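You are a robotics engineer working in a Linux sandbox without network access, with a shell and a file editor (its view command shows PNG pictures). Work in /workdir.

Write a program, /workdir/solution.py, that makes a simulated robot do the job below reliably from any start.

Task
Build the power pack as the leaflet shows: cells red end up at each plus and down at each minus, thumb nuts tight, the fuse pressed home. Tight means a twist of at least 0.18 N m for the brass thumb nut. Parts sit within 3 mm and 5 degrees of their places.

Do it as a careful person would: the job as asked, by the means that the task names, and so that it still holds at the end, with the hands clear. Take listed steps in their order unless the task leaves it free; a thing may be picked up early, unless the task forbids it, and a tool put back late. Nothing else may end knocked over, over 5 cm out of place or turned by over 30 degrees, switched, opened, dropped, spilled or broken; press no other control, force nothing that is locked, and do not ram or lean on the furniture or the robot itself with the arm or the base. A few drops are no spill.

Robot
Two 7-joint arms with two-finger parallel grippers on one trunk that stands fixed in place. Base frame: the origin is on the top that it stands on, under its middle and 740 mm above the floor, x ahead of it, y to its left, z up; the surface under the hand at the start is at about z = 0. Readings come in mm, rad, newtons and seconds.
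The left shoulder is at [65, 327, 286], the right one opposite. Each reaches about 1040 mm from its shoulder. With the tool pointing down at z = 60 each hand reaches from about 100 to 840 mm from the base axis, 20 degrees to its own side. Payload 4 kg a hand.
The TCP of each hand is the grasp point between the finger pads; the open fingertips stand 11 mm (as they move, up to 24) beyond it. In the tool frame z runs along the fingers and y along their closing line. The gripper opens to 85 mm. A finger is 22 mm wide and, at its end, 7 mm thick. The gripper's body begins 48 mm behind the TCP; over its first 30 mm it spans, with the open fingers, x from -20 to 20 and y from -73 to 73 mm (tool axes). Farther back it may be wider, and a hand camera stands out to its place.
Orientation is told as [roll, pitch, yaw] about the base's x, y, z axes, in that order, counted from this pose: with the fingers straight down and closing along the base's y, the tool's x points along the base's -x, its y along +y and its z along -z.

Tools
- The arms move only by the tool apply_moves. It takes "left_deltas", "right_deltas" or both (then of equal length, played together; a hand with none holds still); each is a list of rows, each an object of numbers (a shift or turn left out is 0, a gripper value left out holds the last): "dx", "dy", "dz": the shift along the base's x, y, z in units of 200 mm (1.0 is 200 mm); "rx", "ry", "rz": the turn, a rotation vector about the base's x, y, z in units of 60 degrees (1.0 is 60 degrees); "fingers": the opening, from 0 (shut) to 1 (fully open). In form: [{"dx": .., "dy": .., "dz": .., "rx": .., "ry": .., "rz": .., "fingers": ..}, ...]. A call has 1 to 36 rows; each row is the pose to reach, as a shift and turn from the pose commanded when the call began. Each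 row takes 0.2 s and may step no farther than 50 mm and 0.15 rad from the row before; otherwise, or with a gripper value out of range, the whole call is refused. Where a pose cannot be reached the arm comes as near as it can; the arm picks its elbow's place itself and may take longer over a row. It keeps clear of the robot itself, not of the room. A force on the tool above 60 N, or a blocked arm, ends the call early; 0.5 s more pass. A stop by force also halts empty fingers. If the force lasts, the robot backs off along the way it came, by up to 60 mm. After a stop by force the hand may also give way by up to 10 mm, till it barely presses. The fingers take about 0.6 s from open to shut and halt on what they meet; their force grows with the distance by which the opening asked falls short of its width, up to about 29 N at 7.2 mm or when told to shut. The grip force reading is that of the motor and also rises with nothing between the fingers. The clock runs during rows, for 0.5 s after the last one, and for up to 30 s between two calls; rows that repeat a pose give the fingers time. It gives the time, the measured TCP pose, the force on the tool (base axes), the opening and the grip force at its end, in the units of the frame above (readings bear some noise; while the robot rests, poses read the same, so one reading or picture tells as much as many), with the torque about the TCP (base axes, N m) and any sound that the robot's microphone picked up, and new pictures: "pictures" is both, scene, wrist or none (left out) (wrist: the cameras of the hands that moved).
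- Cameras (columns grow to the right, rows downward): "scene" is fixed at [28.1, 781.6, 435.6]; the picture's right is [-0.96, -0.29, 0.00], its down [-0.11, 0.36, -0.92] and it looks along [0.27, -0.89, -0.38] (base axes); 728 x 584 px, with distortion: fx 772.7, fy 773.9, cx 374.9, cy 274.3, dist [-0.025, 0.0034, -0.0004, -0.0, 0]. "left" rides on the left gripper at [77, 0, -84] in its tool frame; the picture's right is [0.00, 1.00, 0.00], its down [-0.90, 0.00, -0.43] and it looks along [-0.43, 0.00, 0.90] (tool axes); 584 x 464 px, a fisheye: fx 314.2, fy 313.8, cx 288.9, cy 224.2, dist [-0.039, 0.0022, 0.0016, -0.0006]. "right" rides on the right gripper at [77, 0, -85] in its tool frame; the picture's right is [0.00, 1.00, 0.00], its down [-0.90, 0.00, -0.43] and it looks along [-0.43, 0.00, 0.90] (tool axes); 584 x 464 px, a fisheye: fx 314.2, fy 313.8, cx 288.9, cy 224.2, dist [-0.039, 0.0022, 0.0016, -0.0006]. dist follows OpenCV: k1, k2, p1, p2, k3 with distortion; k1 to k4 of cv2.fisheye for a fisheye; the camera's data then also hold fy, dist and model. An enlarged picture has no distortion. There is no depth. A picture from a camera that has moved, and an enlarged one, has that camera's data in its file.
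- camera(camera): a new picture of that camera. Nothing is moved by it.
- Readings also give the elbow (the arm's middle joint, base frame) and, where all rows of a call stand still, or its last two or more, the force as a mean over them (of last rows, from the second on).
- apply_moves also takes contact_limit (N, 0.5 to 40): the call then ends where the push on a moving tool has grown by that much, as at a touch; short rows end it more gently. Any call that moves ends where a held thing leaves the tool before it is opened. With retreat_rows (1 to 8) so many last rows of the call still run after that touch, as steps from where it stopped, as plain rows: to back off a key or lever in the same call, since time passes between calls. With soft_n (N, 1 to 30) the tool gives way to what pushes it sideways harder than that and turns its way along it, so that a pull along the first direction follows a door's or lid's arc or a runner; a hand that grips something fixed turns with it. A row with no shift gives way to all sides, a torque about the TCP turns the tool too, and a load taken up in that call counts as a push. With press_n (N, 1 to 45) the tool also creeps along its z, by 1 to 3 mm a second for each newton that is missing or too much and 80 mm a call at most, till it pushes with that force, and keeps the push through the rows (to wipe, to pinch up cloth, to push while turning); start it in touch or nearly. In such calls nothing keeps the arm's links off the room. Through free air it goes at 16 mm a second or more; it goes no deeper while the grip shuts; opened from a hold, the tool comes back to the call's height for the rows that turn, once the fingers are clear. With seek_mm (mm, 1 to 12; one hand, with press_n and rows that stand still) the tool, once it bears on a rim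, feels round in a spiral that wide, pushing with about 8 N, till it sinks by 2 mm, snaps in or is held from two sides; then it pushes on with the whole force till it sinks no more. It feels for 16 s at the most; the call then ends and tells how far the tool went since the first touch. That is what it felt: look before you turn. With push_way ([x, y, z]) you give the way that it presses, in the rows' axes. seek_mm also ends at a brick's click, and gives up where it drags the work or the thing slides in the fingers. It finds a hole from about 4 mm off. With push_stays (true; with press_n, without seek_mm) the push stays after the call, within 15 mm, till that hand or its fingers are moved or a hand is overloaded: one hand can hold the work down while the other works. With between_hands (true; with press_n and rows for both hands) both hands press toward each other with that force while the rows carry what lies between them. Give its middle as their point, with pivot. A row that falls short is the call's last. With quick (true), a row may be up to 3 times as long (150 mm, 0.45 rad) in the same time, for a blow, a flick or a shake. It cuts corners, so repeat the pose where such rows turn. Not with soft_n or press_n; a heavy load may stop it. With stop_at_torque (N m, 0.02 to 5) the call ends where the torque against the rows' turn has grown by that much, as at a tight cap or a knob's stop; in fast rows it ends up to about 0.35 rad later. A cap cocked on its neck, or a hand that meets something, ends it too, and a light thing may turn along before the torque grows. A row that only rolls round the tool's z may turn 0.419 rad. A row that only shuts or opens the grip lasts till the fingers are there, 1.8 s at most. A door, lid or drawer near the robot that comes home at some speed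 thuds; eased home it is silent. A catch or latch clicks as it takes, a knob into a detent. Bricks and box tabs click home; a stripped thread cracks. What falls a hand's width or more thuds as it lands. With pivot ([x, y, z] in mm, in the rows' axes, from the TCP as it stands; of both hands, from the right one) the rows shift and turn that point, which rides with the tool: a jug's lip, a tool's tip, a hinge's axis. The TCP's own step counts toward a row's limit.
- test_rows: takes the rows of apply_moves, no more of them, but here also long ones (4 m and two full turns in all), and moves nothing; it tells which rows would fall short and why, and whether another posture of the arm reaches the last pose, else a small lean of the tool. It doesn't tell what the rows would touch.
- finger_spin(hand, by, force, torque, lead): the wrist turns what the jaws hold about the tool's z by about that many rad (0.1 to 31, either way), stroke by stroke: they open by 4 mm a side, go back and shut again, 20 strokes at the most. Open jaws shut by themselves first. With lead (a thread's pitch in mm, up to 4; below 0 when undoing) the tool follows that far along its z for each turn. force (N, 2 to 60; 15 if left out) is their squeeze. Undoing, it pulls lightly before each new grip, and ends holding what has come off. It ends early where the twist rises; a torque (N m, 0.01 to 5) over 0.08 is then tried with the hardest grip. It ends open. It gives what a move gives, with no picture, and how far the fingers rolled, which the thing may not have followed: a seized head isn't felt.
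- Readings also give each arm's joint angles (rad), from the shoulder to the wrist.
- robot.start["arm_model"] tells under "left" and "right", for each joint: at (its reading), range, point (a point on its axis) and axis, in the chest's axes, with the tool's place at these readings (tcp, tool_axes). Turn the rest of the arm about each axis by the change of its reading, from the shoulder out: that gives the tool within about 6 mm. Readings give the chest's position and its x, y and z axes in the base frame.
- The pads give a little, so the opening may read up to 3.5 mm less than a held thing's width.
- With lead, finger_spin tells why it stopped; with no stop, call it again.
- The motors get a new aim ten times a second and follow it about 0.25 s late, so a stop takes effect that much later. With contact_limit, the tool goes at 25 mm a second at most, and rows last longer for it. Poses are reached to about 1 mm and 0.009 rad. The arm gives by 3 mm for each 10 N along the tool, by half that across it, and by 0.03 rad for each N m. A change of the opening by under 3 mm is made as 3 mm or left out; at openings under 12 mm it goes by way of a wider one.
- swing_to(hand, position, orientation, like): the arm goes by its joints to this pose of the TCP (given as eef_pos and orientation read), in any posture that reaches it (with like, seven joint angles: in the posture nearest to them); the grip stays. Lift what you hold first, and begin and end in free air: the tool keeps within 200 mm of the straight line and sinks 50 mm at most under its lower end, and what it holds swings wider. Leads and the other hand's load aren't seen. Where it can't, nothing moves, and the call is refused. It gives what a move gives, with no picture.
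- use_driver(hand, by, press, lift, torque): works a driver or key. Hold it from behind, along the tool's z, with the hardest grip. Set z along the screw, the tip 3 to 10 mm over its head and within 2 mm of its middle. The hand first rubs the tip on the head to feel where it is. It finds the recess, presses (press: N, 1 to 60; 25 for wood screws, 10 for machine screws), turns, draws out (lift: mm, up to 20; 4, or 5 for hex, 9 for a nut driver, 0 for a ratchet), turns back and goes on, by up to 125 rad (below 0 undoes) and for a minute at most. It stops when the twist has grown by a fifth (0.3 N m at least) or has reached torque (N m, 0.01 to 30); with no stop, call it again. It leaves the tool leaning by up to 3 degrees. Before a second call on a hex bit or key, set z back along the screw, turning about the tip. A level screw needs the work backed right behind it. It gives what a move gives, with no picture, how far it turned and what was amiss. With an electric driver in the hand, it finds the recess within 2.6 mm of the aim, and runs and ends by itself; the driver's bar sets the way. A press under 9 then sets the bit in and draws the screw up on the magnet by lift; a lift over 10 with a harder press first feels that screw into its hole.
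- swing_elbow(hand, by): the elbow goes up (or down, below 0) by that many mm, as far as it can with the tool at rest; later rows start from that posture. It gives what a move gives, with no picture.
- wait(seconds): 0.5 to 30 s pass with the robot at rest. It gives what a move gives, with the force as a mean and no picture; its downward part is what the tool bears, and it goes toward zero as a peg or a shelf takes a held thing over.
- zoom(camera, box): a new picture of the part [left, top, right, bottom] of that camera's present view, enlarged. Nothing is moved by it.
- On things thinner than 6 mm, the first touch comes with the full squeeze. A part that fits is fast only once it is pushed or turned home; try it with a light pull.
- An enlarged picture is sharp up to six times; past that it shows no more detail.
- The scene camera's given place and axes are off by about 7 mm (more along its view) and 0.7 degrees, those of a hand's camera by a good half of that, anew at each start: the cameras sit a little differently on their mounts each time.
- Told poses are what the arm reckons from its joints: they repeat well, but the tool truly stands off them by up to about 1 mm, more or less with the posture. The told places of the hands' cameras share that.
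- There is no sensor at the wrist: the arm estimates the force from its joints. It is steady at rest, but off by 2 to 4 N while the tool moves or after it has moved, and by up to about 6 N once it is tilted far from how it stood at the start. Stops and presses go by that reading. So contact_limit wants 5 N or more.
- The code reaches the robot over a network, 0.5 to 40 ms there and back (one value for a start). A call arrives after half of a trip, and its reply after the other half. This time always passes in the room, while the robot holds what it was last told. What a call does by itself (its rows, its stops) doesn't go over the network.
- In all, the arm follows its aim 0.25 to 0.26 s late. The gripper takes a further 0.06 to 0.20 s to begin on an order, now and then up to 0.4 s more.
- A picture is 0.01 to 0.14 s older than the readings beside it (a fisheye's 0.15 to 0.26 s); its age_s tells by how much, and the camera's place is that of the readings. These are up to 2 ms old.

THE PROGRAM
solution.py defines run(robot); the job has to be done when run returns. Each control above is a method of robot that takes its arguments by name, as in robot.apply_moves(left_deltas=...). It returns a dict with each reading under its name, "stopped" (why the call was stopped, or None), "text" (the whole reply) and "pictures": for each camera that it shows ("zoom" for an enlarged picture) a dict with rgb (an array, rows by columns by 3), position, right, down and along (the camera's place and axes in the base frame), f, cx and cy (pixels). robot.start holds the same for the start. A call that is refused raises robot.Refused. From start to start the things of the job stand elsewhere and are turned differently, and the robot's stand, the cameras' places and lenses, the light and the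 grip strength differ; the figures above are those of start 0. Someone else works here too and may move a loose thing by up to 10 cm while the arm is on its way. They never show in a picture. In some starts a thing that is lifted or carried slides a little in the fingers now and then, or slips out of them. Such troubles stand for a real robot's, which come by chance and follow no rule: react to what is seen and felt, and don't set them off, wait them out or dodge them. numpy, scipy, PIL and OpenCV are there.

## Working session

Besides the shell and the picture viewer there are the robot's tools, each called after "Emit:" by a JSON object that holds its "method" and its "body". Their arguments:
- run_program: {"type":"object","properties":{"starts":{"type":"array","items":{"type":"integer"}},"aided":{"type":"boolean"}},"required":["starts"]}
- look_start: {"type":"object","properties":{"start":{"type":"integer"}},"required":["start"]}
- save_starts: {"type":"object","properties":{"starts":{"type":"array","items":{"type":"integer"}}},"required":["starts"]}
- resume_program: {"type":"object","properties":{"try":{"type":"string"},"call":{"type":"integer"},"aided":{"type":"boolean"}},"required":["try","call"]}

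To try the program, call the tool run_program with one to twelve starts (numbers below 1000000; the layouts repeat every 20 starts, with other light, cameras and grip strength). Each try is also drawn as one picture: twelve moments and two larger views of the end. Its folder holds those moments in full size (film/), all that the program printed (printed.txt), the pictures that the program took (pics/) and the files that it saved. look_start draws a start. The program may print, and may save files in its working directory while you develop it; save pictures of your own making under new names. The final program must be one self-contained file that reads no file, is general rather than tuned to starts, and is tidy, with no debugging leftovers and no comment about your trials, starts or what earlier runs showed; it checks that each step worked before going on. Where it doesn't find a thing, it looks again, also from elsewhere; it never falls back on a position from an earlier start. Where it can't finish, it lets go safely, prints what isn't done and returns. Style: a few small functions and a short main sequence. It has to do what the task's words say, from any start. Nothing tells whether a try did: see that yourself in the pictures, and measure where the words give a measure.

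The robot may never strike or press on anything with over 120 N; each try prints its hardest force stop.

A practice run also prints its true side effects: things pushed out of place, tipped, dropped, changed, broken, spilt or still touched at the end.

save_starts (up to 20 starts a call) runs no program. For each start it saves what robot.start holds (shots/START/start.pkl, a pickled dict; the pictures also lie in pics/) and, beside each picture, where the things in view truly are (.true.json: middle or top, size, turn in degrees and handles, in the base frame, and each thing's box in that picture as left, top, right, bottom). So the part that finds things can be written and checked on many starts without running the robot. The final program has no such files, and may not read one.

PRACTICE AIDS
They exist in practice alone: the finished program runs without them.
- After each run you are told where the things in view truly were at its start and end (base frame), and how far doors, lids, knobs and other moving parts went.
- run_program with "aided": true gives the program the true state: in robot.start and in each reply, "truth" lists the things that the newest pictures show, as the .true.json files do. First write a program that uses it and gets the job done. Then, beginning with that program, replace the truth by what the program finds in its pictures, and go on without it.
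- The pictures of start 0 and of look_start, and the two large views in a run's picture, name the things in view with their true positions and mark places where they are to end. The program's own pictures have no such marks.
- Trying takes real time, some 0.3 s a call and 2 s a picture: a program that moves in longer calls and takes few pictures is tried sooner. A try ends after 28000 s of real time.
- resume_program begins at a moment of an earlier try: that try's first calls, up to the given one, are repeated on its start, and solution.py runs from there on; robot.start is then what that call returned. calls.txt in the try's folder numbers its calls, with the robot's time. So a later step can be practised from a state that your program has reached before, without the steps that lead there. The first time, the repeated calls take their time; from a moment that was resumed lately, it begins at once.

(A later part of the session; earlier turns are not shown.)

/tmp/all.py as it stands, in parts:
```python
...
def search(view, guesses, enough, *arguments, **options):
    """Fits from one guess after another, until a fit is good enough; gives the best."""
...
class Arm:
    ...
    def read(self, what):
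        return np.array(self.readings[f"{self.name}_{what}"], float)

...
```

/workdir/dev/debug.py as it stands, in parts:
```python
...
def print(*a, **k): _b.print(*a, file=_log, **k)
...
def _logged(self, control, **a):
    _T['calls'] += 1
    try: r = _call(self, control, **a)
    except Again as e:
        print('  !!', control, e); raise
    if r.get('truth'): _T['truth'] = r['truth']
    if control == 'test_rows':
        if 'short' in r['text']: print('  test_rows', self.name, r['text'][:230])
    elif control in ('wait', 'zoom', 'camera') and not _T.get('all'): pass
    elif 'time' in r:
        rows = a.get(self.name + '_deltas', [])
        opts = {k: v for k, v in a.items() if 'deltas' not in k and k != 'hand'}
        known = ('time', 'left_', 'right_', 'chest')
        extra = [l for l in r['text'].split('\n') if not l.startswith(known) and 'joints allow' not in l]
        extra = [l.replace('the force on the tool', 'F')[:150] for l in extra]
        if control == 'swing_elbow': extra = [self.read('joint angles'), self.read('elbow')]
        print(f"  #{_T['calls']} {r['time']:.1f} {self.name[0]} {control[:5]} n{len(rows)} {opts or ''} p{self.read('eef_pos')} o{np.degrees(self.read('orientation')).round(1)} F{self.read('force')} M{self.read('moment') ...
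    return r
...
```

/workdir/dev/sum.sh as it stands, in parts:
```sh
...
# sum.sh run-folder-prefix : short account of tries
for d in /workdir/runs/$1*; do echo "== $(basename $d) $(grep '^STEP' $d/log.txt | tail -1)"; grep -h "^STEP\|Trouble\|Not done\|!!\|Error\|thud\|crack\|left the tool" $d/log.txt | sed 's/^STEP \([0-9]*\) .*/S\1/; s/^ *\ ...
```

```bash
cd /workdir && cat > dev/log.py <<'EOF'
#!/usr/bin/env python3
"""log.py try from to [width]: compact log between two line numbers or patterns"""
import sys,re,glob
d=glob.glob('/workdir/runs/*'+sys.argv[1]+'*')[0]; L=open(d+'/log.txt').read().split('\n')
def pos(p,after=0):
    if p.isdigit(): return int(p)
    for i in range(after,len(L)):
        if re.search(p,L[i]): return i
    return len(L)
a=pos(sys.argv[2]); b=pos(sys.argv[3],a+1); w=int(sys.argv[4]) if len(sys.argv)>4 else 170
fits=[]
def tidy(s): return re.sub(r'\[ +','[',re.sub(r' +',' ',s.strip())).replace(' ]',']').replace('. ',' ').replace('.]',']')
def flush():
    global fits
    if fits:
        kinds={}
        for f in fits: kinds.setdefault(f.split(' s=')[0].split(' ',1)[1],[]).append(f)
        for k,fs in kinds.items(): print('  ',max(fs,key=lambda f:float(f.split(' s=')[1][:4]))[:w],f'(of {len(fs)})' if len(fs)>1 else '')
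    fits=[]
for l in L[a:b]:
    t=tidy(l)
    if t.startswith('fit'): fits.append(t); continue
    flush()
    if t.startswith(('test_rows','SAVED')): continue
    if 'q' not in sys.argv[5:]: t=re.sub(r' q\[[^]]*\]','',t)
    if 'M' not in sys.argv[5:]: t=re.sub(r' M\[[^]]*\]','',t)
    t=re.sub(r'stopped in row (\d+) \(\w+ hand\): ',r'STOP\1 ',t).replace('F changed by as much as was','touch').replace("'contact_limit'",'c').replace(' apply','')
    t=re.sub(r'touch given[^;]*;?|; the commanded.*','touch',t)
    print(t[:w])
flush()
EOF
chmod +x dev/log.py; dev/log.py 030_start43 935 1000 190
```

```text
   fit387 contact plate s=0.71 at[393.1 -28.74 77.73] d[-9.46 1.25 -0.34] turn[-0 -0.1 0.1] z[0 -0.01 1] (of 6)
   fit402 fuse s=0.68 at[393.5 -34.97 138.24] d[0.02 -2.14 4.39] turn[-0.1 0.7 0.1] z[-0.05 0.12 0.99] (of 12)
#723 1492.9 r n2 {c: 14} p[385.8 -7.9 128.7] o[0.1 -37.5 -68.5] F[-1.4 0.5 -2.3] w29.2/27.7
#724 1494.7 r n4 {c: 26} p[384.6 -5 108.5] o[0.4 -38.1 -68.5] F[-5.5 1.6 18.9] w29.2/27.3
Trouble: the fuse does not snap in.
#725 1496.0 r n4 p[385.7 -9 142.9] o[0.1 -37.4 -68.5] F[-1 1 -1.2] w29.2/28.0
#726 1498.0 r n7 p[289.9 0.9 270.1] o[-0.1 -0.1 -90.7] F[-0.5 1.4 -1.7] w29.2/27.7
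   fit405 contact plate s=0.94 at[393.7 -30 78.01] d[0.6 -1.26 0.27] turn[-0 0.1 -0.2] z[0 -0.01 1] 
#731 1502.1 r n7 p[386.1 -9.3 153] o[-0.1 -37.5 -68.3] F[-1.1 0 -0.9] w29.2/28.3
   fit406 contact plate s=0.75 at[393.04 -29 77.85] d[-0.66 1 -0.15] turn[-0.2 -0.2 0.2] z[-0 -0.01 1] 
   fit413 fuse s=0.76 at[393.57 -30.3 141.45] d[0.25 -0.27 2.65] turn[0.2 1.5 -0.2] z[0.02 -0.03 1] (of 7)
#736 1506.2 r n1 {c: 14} p[384.3 -7.3 123.6] o[0.6 -39.1 -68.5] F[-1.1 -0.2 -1.8] w29.2/27.8
#737 1507.8 r n4 {c: 26} p[383.9 -7.2 116.5] o[0.4 -39.7 -68.5] F[-1.1 -1 -1.4] w29.2/27.9 STOP4 touch askedtouch
Trouble: the fuse does not snap in.
#738 1509.0 r n3 p[384.2 -8 147.3] o[0.2 -39.2 -68.4] F[-2.2 0 -1.8] w29.2/27.8
#739 1511.1 r n8 p[289.8 -0.1 270.2] o[-0.1 0.4 -90.7] F[-1.5 0.8 -3] w29.2/27.4
   fit414 contact plate s=0.94 at[393.75 -29.9 78.07] d[0.71 -0.9 0.22] turn[0.2 0.1 -0.1] z[-0 -0.01 1] 
#744 1515.5 r n8 p[386.5 -8.4 149.3] o[0.4 -38.7 -68.8] F[-1.3 0.5 -1.6] w29.2/28.1
   fit415 contact plate s=0.76 at[392.98 -28.85 77.72] d[-0.77 1.05 -0.36] turn[0.2 0.1 0] z[0 -0.01 1] 
   fit417 fuse s=0.67 at[393.94 -29.46 140.88] d[-1.57 0.21 -2.26] turn[0.1 3.8 -0] z[0.03 -0.07 1] (of 12)
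#749 1519.6 r n1 {c: 14} p[386.2 -8.5 120.1] o[0.4 -42.1 -68.5] F[-1.2 -0.5 -1.8] w29.2/27.8
#750 1521.5 r n4 {c: 26} p[385.9 -8.4 104.8] o[0.3 -42.3 -68.6] F[-1.3 0.5 -9.8] w29.2/27.6 STOP4 touch askedtouch
Trouble: the fuse does not snap in.
#751 1522.9 r n4 p[386.4 -8 152.9] o[0.2 -41.9 -68.6] F[-1.7 -1.2 -11.1] w29.2/28.1
#752 1525.0 r n8 p[290 -0.3 273] o[0.1 -0.1 -90.6] F[-0.8 0.3 -10.1] w29.2/27.3
   fit431 contact plate s=0.03 at[383.55 -23.03 77.73] d[-4.93 -1.97 0.01] turn[0 -0 -4] z[0 -0.01 1] (of 7)
```

```bash
cd /workdir && for s in 40 41 43 45 47 49 50 56; do echo == $s; grep -h "contact_limit': 26\|contact_limit': 30\|heard" runs/030_start$s/log.txt | sed 's/ M\[[^]]*\]//; s/ q\[[^]]*\]//; s/  */ /g; s/stopped in row/STOP/; s/(.* hand): F changed by as much as was asked//; s/; the commanded pose[^h]*//' | cut -c1-220; done
```

```text
== 40
 #659 1397.8 l apply n4 {'contact_limit': 26} p[232.2 14.3 107.1] o[ 0.1 -44.1 116.2] F[-1.2 1.6 -0.4] w29.2/31.2 heard: snap STOP 4 he row's line, as far along as the tool got
 #668 1408.2 l apply n8 {'contact_limit': 30} p[221.6 34.1 131.7] o[ -0.2 0. 116.1] F[-2. 1. 3.8] w0.0/20.9 STOP 8 he row's line, as far along as the tool got
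== 41
 #636 1341.2 l apply n4 {'contact_limit': 26} p[296.8 -50.5 106.4] o[ -0.1 -47.6 -142.1] F[-1.3 -0.5 1.6] w29.3/34.8 heard: snap STOP 4 he row's line, as far along as the tool got
 #645 1351.9 l apply n8 {'contact_limit': 30} p[277.5 -67.4 131.1] o[ 0.1 0.4 -142.3] F[-1.8 1. 2.6] w0.0/24.8 STOP 8 he row's line, as far along as the tool got
== 43
 #74 154.0 l apply n8 p[413.5 9.7 188.8] o[-0.4 -0.3 41.2] F[0.5 1.1 0.2] w0.0/22.3 heard: thud STOP 7 (left hand): the held thing left the toolhe measured one
 #667 1421.3 r apply n4 {'contact_limit': 26} p[384.5 -6.3 108.5] o[ 1.1 -37.7 -69.3] F[-4.2 3.2 20.4] w29.2/27.5
 #680 1434.7 r apply n4 {'contact_limit': 26} p[385.8 -8.9 115.4] o[ 0.9 -40.8 -68.9] F[-0.8 -0.9 -1.7] w29.2/27.7 STOP 4 he row's line, as far along as the tool got
 #693 1448.4 r apply n4 {'contact_limit': 26} p[385.7 -8.2 104.9] o[ 1.3 -41.9 -69.5] F[-2.6 2.1 -2.1] w29.2/28.3 STOP 4 he row's line, as far along as the tool got
 #724 1494.7 r apply n4 {'contact_limit': 26} p[384.6 -5. 108.5] o[ 0.4 -38.1 -68.5] F[-5.5 1.6 18.9] w29.2/27.3
 #737 1507.8 r apply n4 {'contact_limit': 26} p[383.9 -7.2 116.5] o[ 0.4 -39.7 -68.5] F[-1.1 -1. -1.4] w29.2/27.9 STOP 4 he row's line, as far along as the tool got
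 #750 1521.5 r apply n4 {'contact_limit': 26} p[385.9 -8.4 104.8] o[ 0.3 -42.3 -68.6] F[-1.3 0.5 -9.8] w29.2/27.6 STOP 4 he row's line, as far along as the tool got
 #802 1597.2 r apply n4 {'contact_limit': 26} p[268.5 -26.1 107.2] o[ 0.6 -39.1 -163.6] F[ 1.8 -0.5 19.8] w29.2/28.3
 #815 1613.4 r apply n4 {'contact_limit': 26} p[264.6 -28.6 105. ] o[ -0.1 -43.7 -163.4] F[ -2.1 -1.3 -10.1] w29.2/27.7 heard: snap STOP 4 he row's line, as far along as the tool got
 #824 1624.5 r apply n8 {'contact_limit': 30} p[242.8 -35. 131.6] o[ -0.2 1. -164.2] F[-2.8 1.2 0.4] w0.0/18.3 STOP 8 he row's line, as far along as the tool got
== 45
 #642 1311.5 r apply n4 {'contact_limit': 26} p[354.4 -47.5 107.1] o[ 0.7 49.6 -16.6] F[-1.1 -2.1 0.4] w29.3/34.3 heard: snap STOP 4 he row's line, as far along as the tool got
 #650 1320.8 r apply n7 {'contact_limit': 30} p[333.2 -42.1 131.2] o[ 0.1 0.4 -17.9] F[-1.1 -0.9 3.1] w0.0/25.4 STOP 7 he row's line, as far along as the tool got
== 47
 #630 1339.7 l apply n4 {'contact_limit': 26} p[232. -71.1 100.2] o[ -0.3 -55.2 -99.2] F[ 2.5 -1.5 3.5] w29.2/25.9 STOP 4 he row's line, as far along as the tool got
 #662 1391.8 l apply n4 {'contact_limit': 26} p[231.6 -73.9 102. ] o[ 1. -49.3 -100.6] F[ 0.6 0.4 23.7] w29.2/25.8 heard: snap
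 #671 1403.5 l apply n8 {'contact_limit': 30} p[228.6 -99.9 130.4] o[ 0.3 0.6 -129.3] F[ 0. 5.7 27.8] w0.0/15.7
 #704 1456.1 r apply n8 {'contact_limit': 30} p[226.7 -98.1 131.3] o[ 0.3 0.5 -99.3] F[ 0.7 -1.6 3.1] w0.0/16.4 STOP 8 he row's line, as far along as the tool got
== 49
 #676 1357.4 l apply n4 {'contact_limit': 26} p[319. -3.3 108. ] o[ 0.5 -47.1 121.9] F[-0.8 2. 0.7] w29.2/37.7 heard: snap STOP 4 he row's line, as far along as the tool got
 #685 1367.7 l apply n8 {'contact_limit': 30} p[306.6 17.9 130.9] o[ 0.1 -0.4 122.5] F[0. 2.4 1. ] w0.0/27.9 STOP 8 he row's line, as far along as the tool got
== 50
 #606 1283.8 l apply n4 {'contact_limit': 26} p[237.9 -32.1 116.4] o[ 0.1 -42.6 149.5] F[-0.5 -1.4 -1.4] w29.1/38.8 STOP 4 he row's line, as far along as the tool got
 #619 1298.8 l apply n4 {'contact_limit': 26} p[237.3 -32.1 115.2] o[ 0.4 -43.2 149.9] F[ 0.6 1.8 -1.9] w29.1/38.9 STOP 4 he row's line, as far along as the tool got
 #632 1313.7 l apply n4 {'contact_limit': 26} p[237.9 -31.8 114.5] o[ -0.3 -42.6 150.1] F[ 0.2 -1.3 -1.4] w29.1/38.4 STOP 4 he row's line, as far along as the tool got
 #663 1359.6 l apply n4 {'contact_limit': 26} p[237.4 -31.9 115.6] o[ 0.3 -42.2 149.6] F[ 0.6 2.2 -1.3] w29.1/38.8 STOP 4 he row's line, as far along as the tool got
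 #677 1375.7 l apply n4 {'contact_limit': 26} p[235. -31.7 105.3] o[ 0.1 -44.3 149.7] F[-2.2 1.2 0.5] w29.1/38.8 heard: snap STOP 4 he row's line, as far along as the tool got
 #686 1386.2 l apply n8 {'contact_limit': 30} p[217.4 -23. 131.3] o[ 0.2 0.3 150.2] F[-3. -1.9 1.1] w0.0/28.6 STOP 8 he row's line, as far along as the tool got
== 56
 #614 1292.9 l apply n4 {'contact_limit': 26} p[178.8 -52.1 117.2] o[ 0.2 -41.7 130.3] F[-0.9 0.1 -1.8] w29.1/23.5 STOP 4 he row's line, as far along as the tool got
 #627 1307.5 l apply n4 {'contact_limit': 26} p[177.7 -51.9 104.1] o[ 0.2 -44.9 130.5] F[-1.3 -1. -6.2] w29.1/24.2 heard: snap STOP 4 he row's line, as far along as the tool got
 #636 1318.1 l apply n8 {'contact_limit': 30} p[163.8 -37.3 131.3] o[ 0.1 0.3 130.6] F[-1.2 0. 0.4] w0.0/13.3 STOP 8 he row's line, as far along as the tool got
```

```bash
cd /workdir && dev/log.py 030_start50 "#597" "STEP 17" 150 | grep -v PLAN | head -64; cat dev/tile.py
```

```text
#597 1271.6 l n8 p[271.9 -198.6 138.5] o[-0.5 49.9 15.6] F[0.1 0.7 -1.6] w29.1/39.0
   fit282 fuse s=0.73 at[259.55 -202.66 116.33] d[-1.33 -0.4 1.37] turn[0.1 -3.3 -0.1] z[0.96 0.27 0.06] (of 12)
#600 1278.2 l n24 p[235.8 -33.5 151.7] o[-0.3 -36.7 149.7] F[-0.2 -0.4 -2.9] w29.1/38.9
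   fit293 contact plate s=0.78 at[217.6 -22.09 77.13] d[-0.4 0.58 -0.21] turn[-0.1 -0.2 0.1] z[-0 0 1] 
   fit294 fuse s=0.81 at[216.45 -23.46 138.36] d[-1.01 1.64 -0.6] turn[0.1 5.6 -0.1] z[-0.08 0.05 1] 
#605 1282.1 l n1 {c: 14} p[238.3 -32.5 123] o[-0.1 -42.3 149.8] F[0.9 -1.4 -0.5] w29.1/38.8
#606 1283.8 l n4 {c: 26} p[237.9 -32.1 116.4] o[0.1 -42.6 149.5] F[-0.5 -1.4 -1.4] w29.1/38.8 STOP4 touch askedtouch
Trouble: the fuse does not snap in.
#607 1284.9 l n3 p[238.1 -32 147] o[0.3 -42.1 149.9] F[-1.5 0.5 -2.5] w29.1/38.5
#608 1287.8 l n12 p[289.4 -0.5 270.9] o[0 0.3 91.1] F[-0.2 -0.2 -1.8] w29.1/38.9
   fit295 contact plate s=0.78 at[217.81 -22.46 77.49] d[0.21 -0.38 0.35] turn[0.1 0 -0.1] z[-0 -0 1] 
#613 1293.0 l n12 p[237.8 -33.1 148.7] o[-0.3 -41.7 150.5] F[-1.8 -0.1 -1.4] w29.1/39.5
   fit297 contact plate s=0.73 at[217.6 -21.94 77.2] d[-9.22 0.53 -0.28] turn[-0.1 -0.2 0] z[-0 0 1] (of 7)
   fit303 fuse s=0.85 at[218.16 -22.87 139.15] d[-0.56 -0.24 -1.69] turn[0 1.1 -0.1] z[-0.03 0.01 1] 
#618 1297.2 l n1 {c: 14} p[237.2 -31.9 121.6] o[0.1 -42.8 150.2] F[0.7 0 -1.5] w29.1/38.4
#619 1298.8 l n4 {c: 26} p[237.3 -32.1 115.2] o[0.4 -43.2 149.9] F[0.6 1.8 -1.9] w29.1/38.9 STOP4 touch askedtouch
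Trouble: the fuse does not snap in.
#620 1299.9 l n3 p[237.4 -32.4 145.7] o[-0.1 -42.6 150.3] F[-1.3 1 -2] w29.1/38.9
#621 1302.8 l n12 p[290 -0.6 269.7] o[-0.1 0.2 91] F[0.5 -2.4 -2.3] w29.1/38.8
   fit304 contact plate s=0.79 at[217.79 -22.5 77.5] d[0.19 -0.56 0.3] turn[0.1 0.2 -0] z[-0 -0 1] 
#626 1308.0 l n12 p[237.5 -33 146.5] o[-0.1 -43.2 150.2] F[-1.1 2.8 -1.8] w29.1/38.8
   fit305 contact plate s=0.73 at[217.59 -21.97 77.26] d[-0.2 0.53 -0.24] turn[-0 -0 0] z[-0 0 1] (of 7)
   fit312 fuse s=0.89 at[217.29 -22.61 138.26] d[-0.7 0.16 -0.2] turn[0 -0.6 -0.1] z[0 -0.01 1] 
#631 1312.1 l n1 {c: 14} p[238.1 -32.3 120.8] o[0.1 -42.3 150] F[0.8 1.3 -1.5] w29.1/38.5
#632 1313.7 l n4 {c: 26} p[237.9 -31.8 114.5] o[-0.3 -42.6 150.1] F[0.2 -1.3 -1.4] w29.1/38.4 STOP4 touch askedtouch
Trouble: the fuse does not snap in.
#633 1314.8 l n3 p[238.3 -32.6 144.5] o[-0.2 -42.6 150.1] F[-0.8 -0.6 -4.7] w29.1/39.2
#634 1317.7 l n12 p[290.3 -1 269.7] o[0.2 0 90.9] F[-1.8 -0.5 -1] w29.1/38.8
   fit313 contact plate s=0.79 at[218.06 -22.44 77.29] d[0.46 -0.48 0.03] turn[0 0.1 -0] z[-0 -0 1] 
#639 1330.6 l n16 p[268.9 -199.5 44.5] o[0 47.4 14.7] F[-0.5 -0.5 0.5] w29.1/38.9
#640 1332.1 l n3 {c: 6} p[268.6 -199.5 34.6] o[0 47.5 14.7] F[0.1 -2.2 0] w29.1/38.5 STOP3 touch askedtouch
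#641 1333.1 l n2 {c: 6} p[268.7 -199.5 34.6] o[-0.1 47.4 14.7] F[0.8 0.5 0.6] w29.1/38.8 STOP2 touch askedtouch
FEEL left 11.6
#642 1334.0 l n1 p[268.7 -199.4 34.4] o[0 47.5 14.7] F[1.1 0.4 -0.3] w38.0/0.0
#643 1336.1 l n8 p[269.2 -199.7 140.1] o[-0.1 47.4 14.7] F[-1.1 -0.8 -0.6] w38.0/0.0
#645 1337.7 l n4 p[321 -184.7 73.2] o[0.3 50.1 15] F[1.1 -3.1 1] w38.0/0.1
   fit317 fuse s=0.94 at[260.9 -202.04 13.63] d[0.1 0.03 0.09] turn[-1.5 5.2 0] z[0.96 0.27 -0.09] (of 14)
#649 1340.5 l n1 p[321 -184.7 73.6] o[0.2 50 15] F[1.2 -2.9 1.1] w40.8/0.1
#650 1341.7 l n3 p[320.6 -185.5 74.8] o[-0.2 50 15.2] F[-0.9 -1.4 -2.3] w40.8/0.2
#651 1342.4 l n1 p[296.9 -192.3 53.2] o[-0.2 49.9 15.3] F[1.7 0.1 -1.6] w40.8/0.0
#652 1344.2 l n4 {c: 7} p[272.1 -199.1 32.4] o[-0.3 49.9 15.2] F[1.5 -2.4 -0.7] w40.8/0.1
FEEL left -0.8
#653 1345.3 l n1 p[272.2 -199.1 32.6] o[-0.3 49.9 15.2] F[1.6 -2.1 -0.7] w29.1/38.8
#654 1347.5 l n8 p[272.9 -198.2 137.8] o[-0.3 49.8 15.2] F[0.4 -0.3 -0.7] w29.1/38.8
   fit328 fuse s=0.69 at[261.89 -202.3 118.77] d[0.63 -0.97 -1.33] turn[-0 4.2 0] z[0.96 0.27 -0.07] 
#657 1353.9 l n24 p[234.7 -33.9 148.1] o[-0.2 -44.4 149.9] F[0.2 -0.8 -0.6] w29.1/39.5
   fit329 contact plate s=0.72 at[217.63 -21.89 77.26] d[-0.43 0.55 -0.03] turn[-0.1 -0.1 0] z[-0 0 1] (of 7)
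   fit340 fuse s=0.80 at[213.91 -22.98 138.68] d[0.07 2.09 -3.41] turn[0 -2.5 -0] z[0.04 -0.03 1] (of 5)
#662 1358.0 l n1 {c: 14} p[238.3 -32.2 123.4] o[-0.1 -41.9 150.1] F[-0.4 0.1 -1.9] w29.1/39.1
#663 1359.6 l n4 {c: 26} p[237.4 -31.9 115.6] o[0.3 -42.2 149.6] F[0.6 2.2 -1.3] w29.1/38.8 STOP4 touch askedtouch
Trouble: the fuse does not snap in.
#664 1360.8 l n3 p[237.7 -32.2 146.5] o[0.5 -41.7 149.5] F[-0.2 1.2 -2.3] w29.1/39.0
#665 1363.7 l n12 p[290.3 -0.1 270.8] o[0 0.5 90.7] F[-0.5 1.4 0.4] w29.1/38.7
   fit341 contact plate s=0.79 at[217.76 -22.83 77.3] d[0.13 -0.95 0.04] turn[0 0.1 -0] z[-0 -0 1] 
#670 1368.8 l n12 p[237.8 -33.5 148.2] o[0.2 -41.4 150.1] F[1.3 0.9 -2.4] w29.1/38.8
   fit345 contact plate s=0.74 at[217.6 -21.98 77.13] d[4.34 -6.94 -0.17] turn[-0.2 -0.4 0] z[-0.01 0 1] (of 7)
   fit349 fuse s=0.81 at[218.71 -23.69 139.3] d[-0.3 -0.09 -1.9] turn[-0 2.1 -0.1] z[-0.04 0.02 1] 
#675 1373.0 l n1 {c: 14} p[236 -31.9 121.6] o[-0.2 -42.9 150.3] F[-0.8 -0.2 -1.5] w29.1/38.9
#676 1373.7 l n1 p[235.8 -32.9 120.6] o[0.3 -43.5 150] F[-0.4 0.5 -2.9] w29.1/39.1
#677 1375.7 l n4 {c: 26} p[235 -31.7 105.3] o[0.1 -44.3 149.7] F[-2.2 1.2 0.5] w29.1/38.8 heard: snap STOP4 touch askedtouch
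#678 1376.6 l n1 p[235.9 -32.3 105.1] o[0.3 -43.8 150.1] F[0.1 -1 -0.8] w38.0/0.1
#679 1377.9 l n4 p[235.7 -32.9 150.5] o[0.3 -43.7 150.1] F[0.8 1.5 -2.5] w38.0/0.1
import sys,cv2,numpy as np
def tile(ims,cols,size=None,out='/workdir/dev/v.png',labels=None):
    h=max(i.shape[0] for i in ims); w=max(i.shape[1] for i in ims)
    o=[]
    for k,i in enumerate(ims):
        c=np.zeros((h,w,3),np.uint8); c[:i.shape[0],:i.shape[1]]=i
        if size: c=cv2.resize(c,(size,int(size*h/w)),interpolation=cv2.INTER_AREA)
        if labels: cv2.putText(c,str(labels[k]),(4,16),0,0.55,(0,255,255),1,cv2.LINE_AA)
        o.append(c)
    while len(o)%cols: o.append(np.zeros_like(o[0]))
    cv2.imwrite(out,np.vstack([np.hstack(o[r:r+cols]) for r in range(0,len(o),cols)]))
if __name__=='__main__':
    cols=int(sys.argv[1]); size=int(sys.argv[2]) or None
    tile([cv2.imread(f) for f in sys.argv[3:]],cols,size,labels=[f.split('/')[-1][:-4] for f in sys.argv[3:]])
```

```bash
cd /workdir/runs/030_start50 && python3 ../../dev/tile.py 3 480 fit281.jpg fit282.jpg fit294.jpg fit303.jpg fit312.jpg fit305.jpg
```

```text
(no output)
```

View /workdir/dev/v.png

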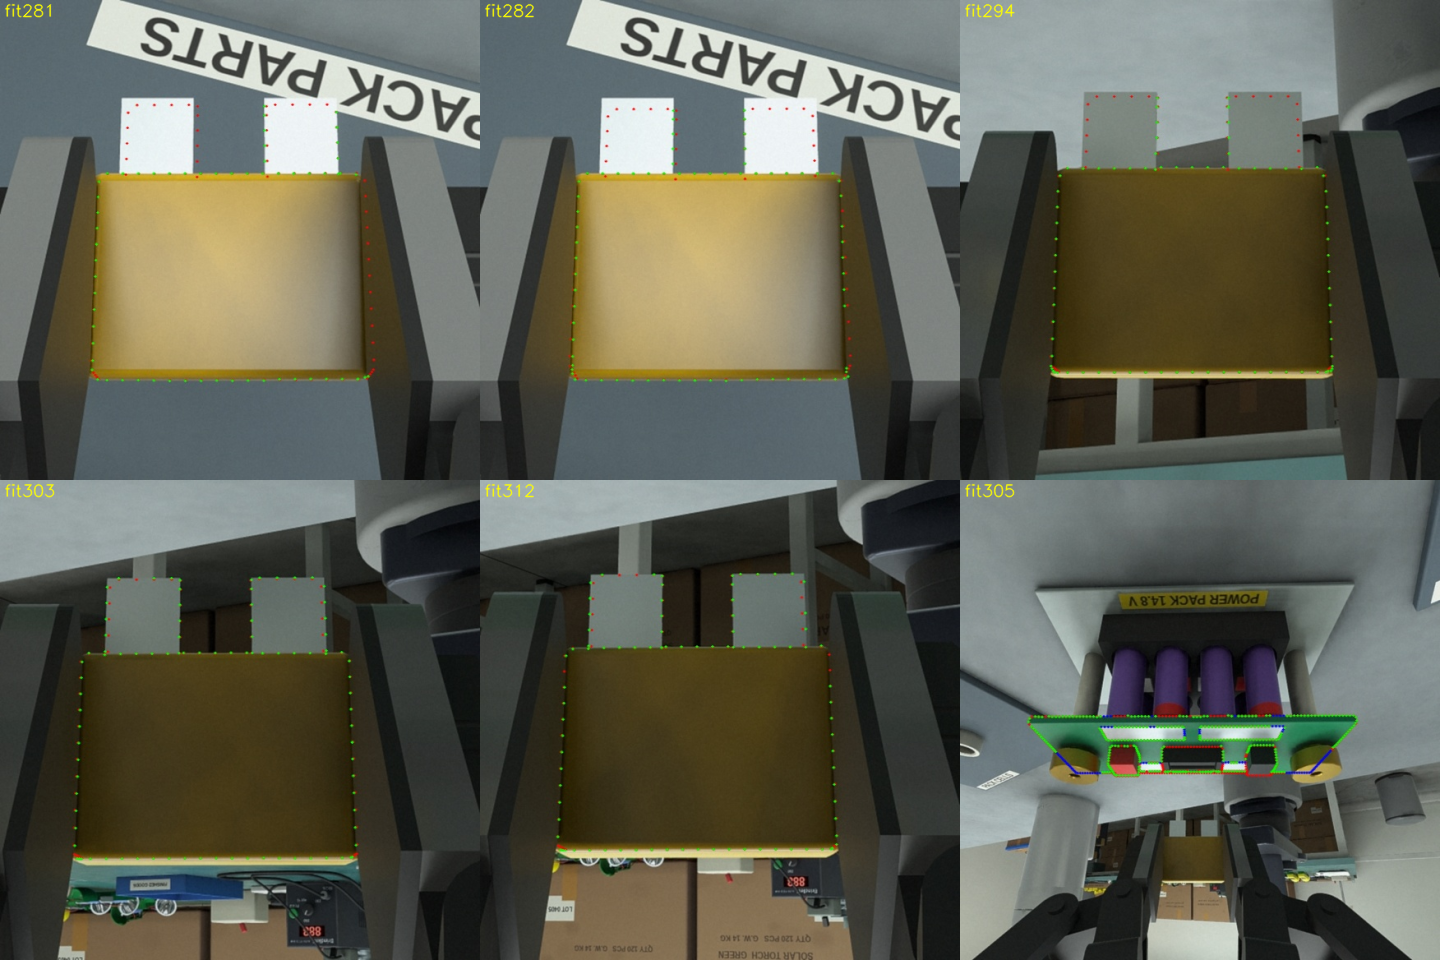

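```bash
cd /workdir && ls runs/030_start42/pics | tail -5; ls runs/030_start42/pics | wc -l; dev/log.py 030_start42 "STEP 12" "STEP 13" 150 | grep -v "PLAN\|SURVEY" | head -75
```

```text
759_zoom.png
766_zoom.json
766_zoom.png
768_zoom.json
768_zoom.png
368
STEP 12 install thumb nut real 609
#350 485.2 r n20 p[164.3 -601.4 329.4] o[-0.2 -0.3 108.9] F[1 0.4 -0.5] w20.7/0.0
#352 491.0 l n26 p[249.1 -214.8 133.7] o[-0.1 0.1 -128.6] F[0.7 1.1 0.5] w28.8/0.1
   fit250 thumb nut s=0.84 at[252.86 -215.29 18.44] d[0.32 0.35 1.06] turn[-2.1 0.9 -3.8] z[0.02 0.04 1] (of 9)
#356 493.9 l n1 p[249.7 -215.4 133.9] o[-0.1 0 -128.6] F[-0.7 0.7 1] w37.5/0.0
#357 495.0 l n3 p[252 -215.6 134.7] o[-0.1 0 -115.9] F[0.9 0.7 0.5] w37.5/0.1
#358 496.1 l n3 p[252.9 -215.8 52.3] o[-0.2 0.1 -116] F[-0.2 0.9 1.2] w37.5/0.0
#359 497.2 l n2 {c: 7} p[252.6 -215.6 38.9] o[-0.1 0 -116] F[-0.2 1.2 0.2] w37.5/0.0
FEEL left 0.4
#360 498.4 l n1 p[252.4 -215.5 38.4] o[-0.1 0.1 -116] F[-0.3 1 0.6] w0.0/20.9
#361 500.5 l n8 p[252.7 -215 143.6] o[-0.1 0.1 -116] F[-0.2 2.1 0.4] w0.0/21.7
Trouble: the thumb nut was not lifted.
#362 501.4 l n2 p[252.8 -215.7 159.9] o[-0.1 0 -116] F[0.2 0.4 -0.4] w0.0/21.4
#363 502.7 l n1 p[252.8 -215.7 159.6] o[-0.1 0 -116] F[0.2 0.4 -0.5] w84.9/0.0
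#364 508.0 l n24 p[290.1 -0.4 270.6] o[0 0.3 90.5] F[-0.8 1.3 -0.5] w84.9/0.0
   fit251 contact plate s=0.78 at[271.54 -72.97 77.48] d[2.26 0.77 0.2] turn[0 0.1 -0] z[0 -0 1] 
#369 512.5 l n9 p[349.4 20 270.1] o[0 0.1 148.2] F[-0.1 -1.5 0.4] w84.9/0.1
#372 516.3 l n11 p[349.4 249.8 270.5] o[-0.3 0 -145.8] F[-1.8 0.9 0.3] w84.9/0.1
#375 522.7 l n24 p[349.6 249.8 270.7] o[-0.4 0 59.4] F[0.9 0.1 1.4] w84.9/0.1
#378 530.3 l n30 p[164.9 600.2 330.9] o[-0.2 0.1 -108.8] F[-0.2 0.8 -0.5] w84.9/0.1
#379 534.8 r n20 p[349.1 -20.6 270] o[0 -0.3 -147.9] F[0.6 -1 -0.4] w20.7/0.0
#382 538.6 r n11 p[349.4 -251.1 270.2] o[-0.3 -0.1 146.1] F[0.4 0.2 -0.6] w20.7/0.0
#385 545.0 r n24 p[349.9 -251.1 269.7] o[0 -0.3 -59.3] F[-0.3 0.5 -0.9] w20.7/0.1
#388 559.2 r n30 p[164.9 -601.1 329.3] o[0 -0.1 108.8] F[-0.7 0.4 -1.4] w20.7/0.0
#390 565.2 l n26 p[329.6 -262.8 134.5] o[-0.2 -0.1 -128.3] F[0.2 1.3 1.2] w84.9/0.2
   fit260 thumb nut s=0.79 at[330.41 -261.73 18.5] d[0.16 0.21 0.57] turn[-1.9 1 -0.2] z[0.02 0.03 1] (of 10)
#394 568.2 l n1 p[329.7 -262.5 134.2] o[-0.3 -0.1 -128.4] F[0.2 0.9 1] w37.2/0.1
#395 569.1 l n2 p[330.2 -262.2 134.6] o[-0.3 -0.1 -133.8] F[0.4 0.7 0.2] w37.2/0.1
#396 570.2 l n3 p[329.9 -262.8 53.7] o[-0.2 -0.1 -133.8] F[0.8 -0.7 0.4] w37.2/0.1
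#397 571.3 l n2 {c: 7} p[330.1 -262 38.1] o[-0.3 -0.1 -133.7] F[0.7 0.3 1.5] w37.2/0.0
FEEL left -0.4
#398 576.9 l n1 p[331.2 -262.7 39.4] o[-0.1 -0.1 -133.7] F[2 -2.2 0.3] w29.7/26.0
#399 579.0 l n8 p[330.9 -261.1 142] o[-0.6 0 -133.5] F[1.7 1.5 -4.9] w29.7/25.7
Trouble: the thumb nut was not lifted.
#400 580.4 l n1 p[331 -260.8 142.3] o[-0.5 -0.2 -133.4] F[-0.3 1.2 0.1] w33.9/0.1
#401 581.3 l n2 p[330.3 -262.2 159.5] o[-0.1 0.1 -133.4] F[-0.9 1.5 0.4] w33.9/0.0
#402 582.8 l n1 p[330.4 -262.1 159.3] o[-0.1 0.1 -133.4] F[-0.9 1.5 0.4] w85.2/0.0
#403 587.5 l n21 p[289.8 -0 269.9] o[-0.2 -0.1 90.3] F[0.9 1.8 1] w85.2/0.1
   fit262 contact plate s=0.78 at[271.44 -73.14 77.58] d[-0.09 -0.17 0.1] turn[0 0 -0] z[0 -0 1] 
#408 593.3 l n15 p[287.2 20.1 269.9] o[0 -0.1 -171] F[0.1 1 0.2] w85.2/0.0
#411 597.0 l n11 p[286.8 250.3 270.1] o[0 -0.1 -102.1] F[-0.4 0.8 -0.1] w85.2/0.0
#414 603.4 l n24 p[287 250.3 270.1] o[-0.1 0.1 103.1] F[0.5 -0.2 -0.1] w85.2/0.1
#417 609.6 l n23 p[164.5 600.2 330.3] o[-0.1 -0.2 -108.7] F[0.2 -0.8 0.6] w85.2/0.0
#418 613.8 r n18 p[286.8 -20.5 269.9] o[-0.1 0 170.9] F[0.3 0.8 -0.7] w20.7/0.0
#421 617.6 r n11 p[286.6 -250.8 270.2] o[-0.5 0 102.1] F[1.2 0.6 -0.4] w20.7/0.1
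#424 624.0 r n24 p[287 -251.2 270.1] o[0.1 -0.1 -103.1] F[-0.2 -1 -1.5] w20.7/0.0
#427 636.2 r n23 p[164.6 -601.3 330.1] o[-0.3 0.1 108.9] F[0 -0.3 -0.4] w20.7/0.1
#429 641.8 l n25 p[317.1 -210.3 133.9] o[-0.2 -0.2 -128.4] F[-1 1.3 0.7] w85.2/0.1
   fit271 thumb nut s=0.81 at[319.57 -208.72 17.91] d[0.04 0.04 0.15] turn[-0.9 0.9 -0.3] z[0.02 0.02 1] (of 9)
#433 645.0 l n1 p[317.2 -209.8 134] o[-0.1 -0.2 -128.5] F[-0.9 1.3 0.6] w37.5/0.0
#434 645.9 l n2 p[319.4 -209.2 134.1] o[-0.1 -0.2 -130.9] F[0.1 0.8 -0.9] w37.5/0.1
#435 647.0 l n3 p[319.4 -209.2 52.9] o[-0.2 -0.2 -130.9] F[-0.3 0.9 0.9] w37.5/0.2
#436 648.1 l n2 {c: 7} p[318.7 -208.1 38.3] o[0.1 0.1 -131.2] F[0.3 0.1 0.1] w37.5/0.1
FEEL left -0.2
#437 649.2 l n1 p[319.5 -208.9 39.5] o[0.1 0.1 -131.2] F[-0.4 -0.4 1.4] w25.5/25.3
#438 651.4 l n8 p[319.5 -209 143.7] o[0 0.1 -131.2] F[0.2 1.2 -2.4] w25.5/25.6
   fit272 thumb nut s=0.85 at[320.82 -209.47 121.9] d[0.41 1.3 0] turn[0.2 0.7 0] z[-0 -0.01 1] 
#441 654.2 l n6 p[318.5 -24.3 149.8] o[-0.1 -0.4 -135.2] F[-0.1 1.8 0.2] w25.5/25.7
   fit273 contact plate s=0.89 at[271.77 -73.05 77.42] d[0.32 0.09 -0.16] turn[0.1 -0.1 0.1] z[-0 -0 1] 
   fit274 studs s=0.60 at[272.04 -73.46 0.62] d[0.17 -0.56 0] turn[0 -0 -0] z[-0 -0 1] 
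   fit275 thumb nut s=0.83 at[319.57 -25.38 127.63] d[-0.11 -0.09 0.26] turn[0.2 -0 0] z[0.01 -0.01 1] 
#448 658.9 l n1 {c: 14} p[319 -25 124.7] o[0.4 -0.6 -135.7] F[-1.2 0.9 -0.9] w25.5/25.8
#449 659.9 l n2 {c: 7} p[319.2 -24.9 112.2] o[0.3 -0.4 -135.3] F[-0.6 0.6 -0.1] w25.5/25.9
FEEL left 0.1
#450 660.9 l n1 p[319.2 -25 112.3] o[0.4 -0.4 -135.3] F[-0.6 0.5 0.3] w34.5/0.1
#451 662.0 l n3 p[319.6 -24.5 142.9] o[0.4 -0.4 -135.3] F[-0.1 0.3 -0.9] w34.5/0.0
   fit276 contact plate s=0.97 at[271.48 -73.17 77.31] d[-0.45 0.44 -0.11] turn[-0 0 -0] z[-0 -0 1] 
   fit277 thumb nut s=0.33 at[319.73 -26.56 91.9] d[-0.22 -1.06 0] turn[0.7 -0 -5.3] z[-0 -0.01 1] 
SEATED thumb nut False at [319.95 -25.5 91.9] up truth brass thumb nut [319.0, -26.0, 84.0] 180
Trouble: the thumb nut is not in its seat.
#456 665.1 l n1 p[319.6 -24.6 142.4] o[0.4 -0.4 -135.3] F[-0.1 0.3 -0.9] w38.4/0.1
#457 666.0 l n2 p[319.6 -25.1 158.5] o[0.4 -0.4 -135.3] F[0.4 2.4 -0.5] w38.4/0.1
#458 667.3 l n1 p[319.3 -25.1 158.2] o[0.4 -0.4 -135.3] F[0.3 2.4 -0.5] w84.9/0.0
#459 672.0 l n21 p[289.5 0.2 269.6] o[-0.1 0 90.6] F[0 0.8 0.2] w84.9/0.0
   fit278 contact plate s=0.76 at[271.39 -73.21 77.29] d[-0.1 -0.04 -0.02] turn[-0 0.1 -0] z[0 -0 1] 
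```

```bash
cd /workdir/runs/030_start42 && python3 ../../dev/tile.py 3 480 fit250.jpg fit260.jpg fit271.jpg fit272.jpg fit275.jpg fit277.jpg; cd /workdir;  dev/log.py 030_start42 "#459" "STEP 13" 150 | grep -v "PLAN\|SURVEY" | grep "fit\|Troub\|SEAT\|FEEL\|STOP" | head -60
```

```text
   fit278 contact plate s=0.76 at[271.39 -73.21 77.29] d[-0.1 -0.04 -0.02] turn[-0 0.1 -0] z[0 -0 1] 
   fit287 thumb nut s=0.81 at[317.99 -26.48 83.11] d[-0.08 -0.15 -0.35] turn[-1.4 -1.2 4.6] z[-0.02 0.02 1] (of 9)
FEEL left -0.2
   fit288 thumb nut s=0.82 at[317 -26.92 127.99] d[-0.74 -0.78 1.07] turn[0 0.1 -0.1] z[-0 -0 1] 
   fit289 contact plate s=0.97 at[268.93 -73.97 77.05] d[-2.46 -0.76 -0.24] turn[0 0.3 -0.1] z[0.01 -0 1] 
   fit290 studs s=0.57 at[268.42 -74.42 0.26] d[0 -0.55 0] turn[0 -0 -0] z[0.01 -0 1] 
   fit291 thumb nut s=0.80 at[319.97 -26.39 127.87] d[-0.08 0.04 -0.38] turn[0 -0.3 -0.1] z[0 0 1] 
FEEL left -0.2
   fit292 contact plate s=0.96 at[269.07 -74.07 77.25] d[0.14 0.46 0.19] turn[-0.1 0 0.1] z[0.01 0 1] 
   fit293 thumb nut s=0.31 at[316.91 -27.85 91.4] d[-0.75 -1.47 0] turn[0.2 0.1 3.3] z[0.01 -0 1] 
SEATED thumb nut False at [317.65 -26.38 91.4] up truth brass thumb nut [319.0, -26.0, 84.0] 180
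Trouble: the thumb nut is not in its seat.
   fit294 contact plate s=0.93 at[269.06 -74.1 76.36] d[-0.01 -0.04 -0.89] turn[0.3 -0.1 -0.1] z[0.01 -0 1] 
   fit300 thumb nut s=0.71 at[319.54 -27.15 84.79] d[1.04 2.44 -1.71] turn[0 -0 0.4] z[-0 -0 1] (of 10)
FEEL left 0.4
   fit315 thumb nut s=0.15 at[318.45 -32.86 130.84] d[0.39 -0.33 0.22] turn[-0 1.3 0] z[0.07 0.31 0.95] (of 12)
Trouble: the thumb nut is not in the fingers as it was.
#551 805.1 l n2 p[319.5 -26.9 153.4] o[-0.2 0.1 77.8] F[-0.7 0.7 -0.3] w0.0/21.0 STOP1 the held thing left the tooltouch
   fit317 contact plate s=0.76 at[271.46 -73.32 77.55] d[2.4 0.79 1.19] turn[-0.1 -0.2 -0.1] z[0 -0 1] 
   fit326 thumb nut s=0.83 at[317.44 -26.74 83.25] d[0.09 0.25 0.3] turn[-2 0.8 0.5] z[0.01 0.04 1] (of 9)
FEEL left -0.4
   fit327 thumb nut s=0.79 at[315.39 -27.5 128.03] d[0.36 -1.17 0.12] turn[0 0.4 -0.1] z[0 -0 1] 
   fit328 contact plate s=0.96 at[268.93 -74.45 77.12] d[-2.53 -1.13 -0.43] turn[0 0.3 0.7] z[0.01 -0 1] 
   fit329 studs s=0.60 at[267.6 -73.92 0.32] d[-0.76 0.32 0] turn[-0 -0 0] z[0.01 -0 1] 
   fit330 thumb nut s=0.79 at[319.74 -27.32 127.36] d[-0.7 0.6 0.17] turn[0 -0 -0.1] z[0 -0 1] 
FEEL left 0.4
   fit331 contact plate s=0.87 at[268.93 -74.52 77.46] d[0.76 -0.39 0.34] turn[-0.1 -0 0.1] z[0.01 -0 1] 
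   fit332 thumb nut s=0.30 at[315.16 -26.96 91.62] d[-1.89 -0.59 0] turn[0.3 -0.2 -0.7] z[0 -0 1] 
SEATED thumb nut False at [317.05 -26.37 91.62] up truth brass thumb nut [317.0, -25.0, 84.0] 180
Trouble: the thumb nut is not in its seat.
   fit333 contact plate s=0.96 at[269.13 -74.56 76.42] d[0.2 -0.04 -1.04] turn[0.2 -0.1 -0.1] z[0.01 -0 1] 
   fit342 thumb nut s=0.72 at[317.18 -26.2 85.15] d[0.32 0.25 -0.74] turn[0.4 -1 -0.8] z[-0.02 -0.01 1] (of 10)
FEEL left -0.5
   fit345 thumb nut s=0.79 at[319.08 -25.36 127.25] d[-2.09 -1.15 3.25] turn[-0.1 0.4 -0] z[0.01 0 1] (of 2)
   fit346 contact plate s=0.87 at[271.31 -73.57 77.55] d[2.18 1 1.13] turn[-0.4 -0.1 0] z[0 0 1] 
   fit347 studs s=0.70 at[269.83 -73.61 0.75] d[-1.14 0.12 -0] turn[-0 -0 0] z[0 0 1] 
   fit348 thumb nut s=0.78 at[316.57 -26.39 128.08] d[0.46 0.55 -0.63] turn[-0.1 -0.2 -0.1] z[0.01 -0 1] 
FEEL left 0.0
   fit349 contact plate s=0.85 at[271.44 -73.72 77.55] d[1.28 -0.27 0] turn[-0.1 -0.1 -0] z[0 0 1] 
   fit350 thumb nut s=0.32 at[319.06 -24.23 91.7] d[-0.49 1.33 0] turn[-0.5 0.5 -2.4] z[0.01 0.01 1] 
SEATED thumb nut False at [319.56 -25.56 91.7] up truth brass thumb nut [317.0, -25.0, 84.0] 180
Trouble: the thumb nut is not in its seat.
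   fit355 contact plate s=0.75 at[271.21 -73.7 77.46] d[8.77 0.02 -0.09] turn[0.3 -0.1 -0] z[0 -0 1] (of 7)
   fit366 thumb nut s=0.82 at[315.97 -25.42 83.06] d[-0.35 -1.13 -1.94] turn[-1.9 0.9 -1.1] z[0.02 0.03 1] (of 9)
FEEL left 0.6
   fit367 thumb nut s=0.83 at[315.08 -25.49 127.72] d[-0.53 -0.56 0.96] turn[-0 2.2 -0] z[0 -0 1] 
   fit368 contact plate s=0.80 at[268.71 -74.55 77.03] d[-2.5 -0.85 -0.42] turn[0.1 0.4 -0] z[0.01 -0 1] 
   fit369 studs s=0.57 at[267.49 -73.81 0.24] d[-0.65 0.48 -0] turn[-0 -0 0] z[0.01 -0 1] 
   fit370 thumb nut s=0.81 at[319.65 -25.6 128.48] d[-0.39 -0.29 -0.54] turn[-0 -0 -0] z[0 -0 1] 
FEEL left 0.0
   fit371 contact plate s=0.91 at[268.94 -74.78 76.92] d[0.88 -0.71 -0.12] turn[-0.1 -0.1 0.2] z[0 -0 1] 
   fit372 thumb nut s=0.33 at[315.89 -27.1 91.24] d[-1.1 -0.49 0] turn[-0.1 -0.2 1] z[0 -0 1] 
SEATED thumb nut False at [316.99 -26.61 91.24] up truth brass thumb nut [317.0, -25.0, 84.0] 180
Trouble: the thumb nut is not in its seat.
```

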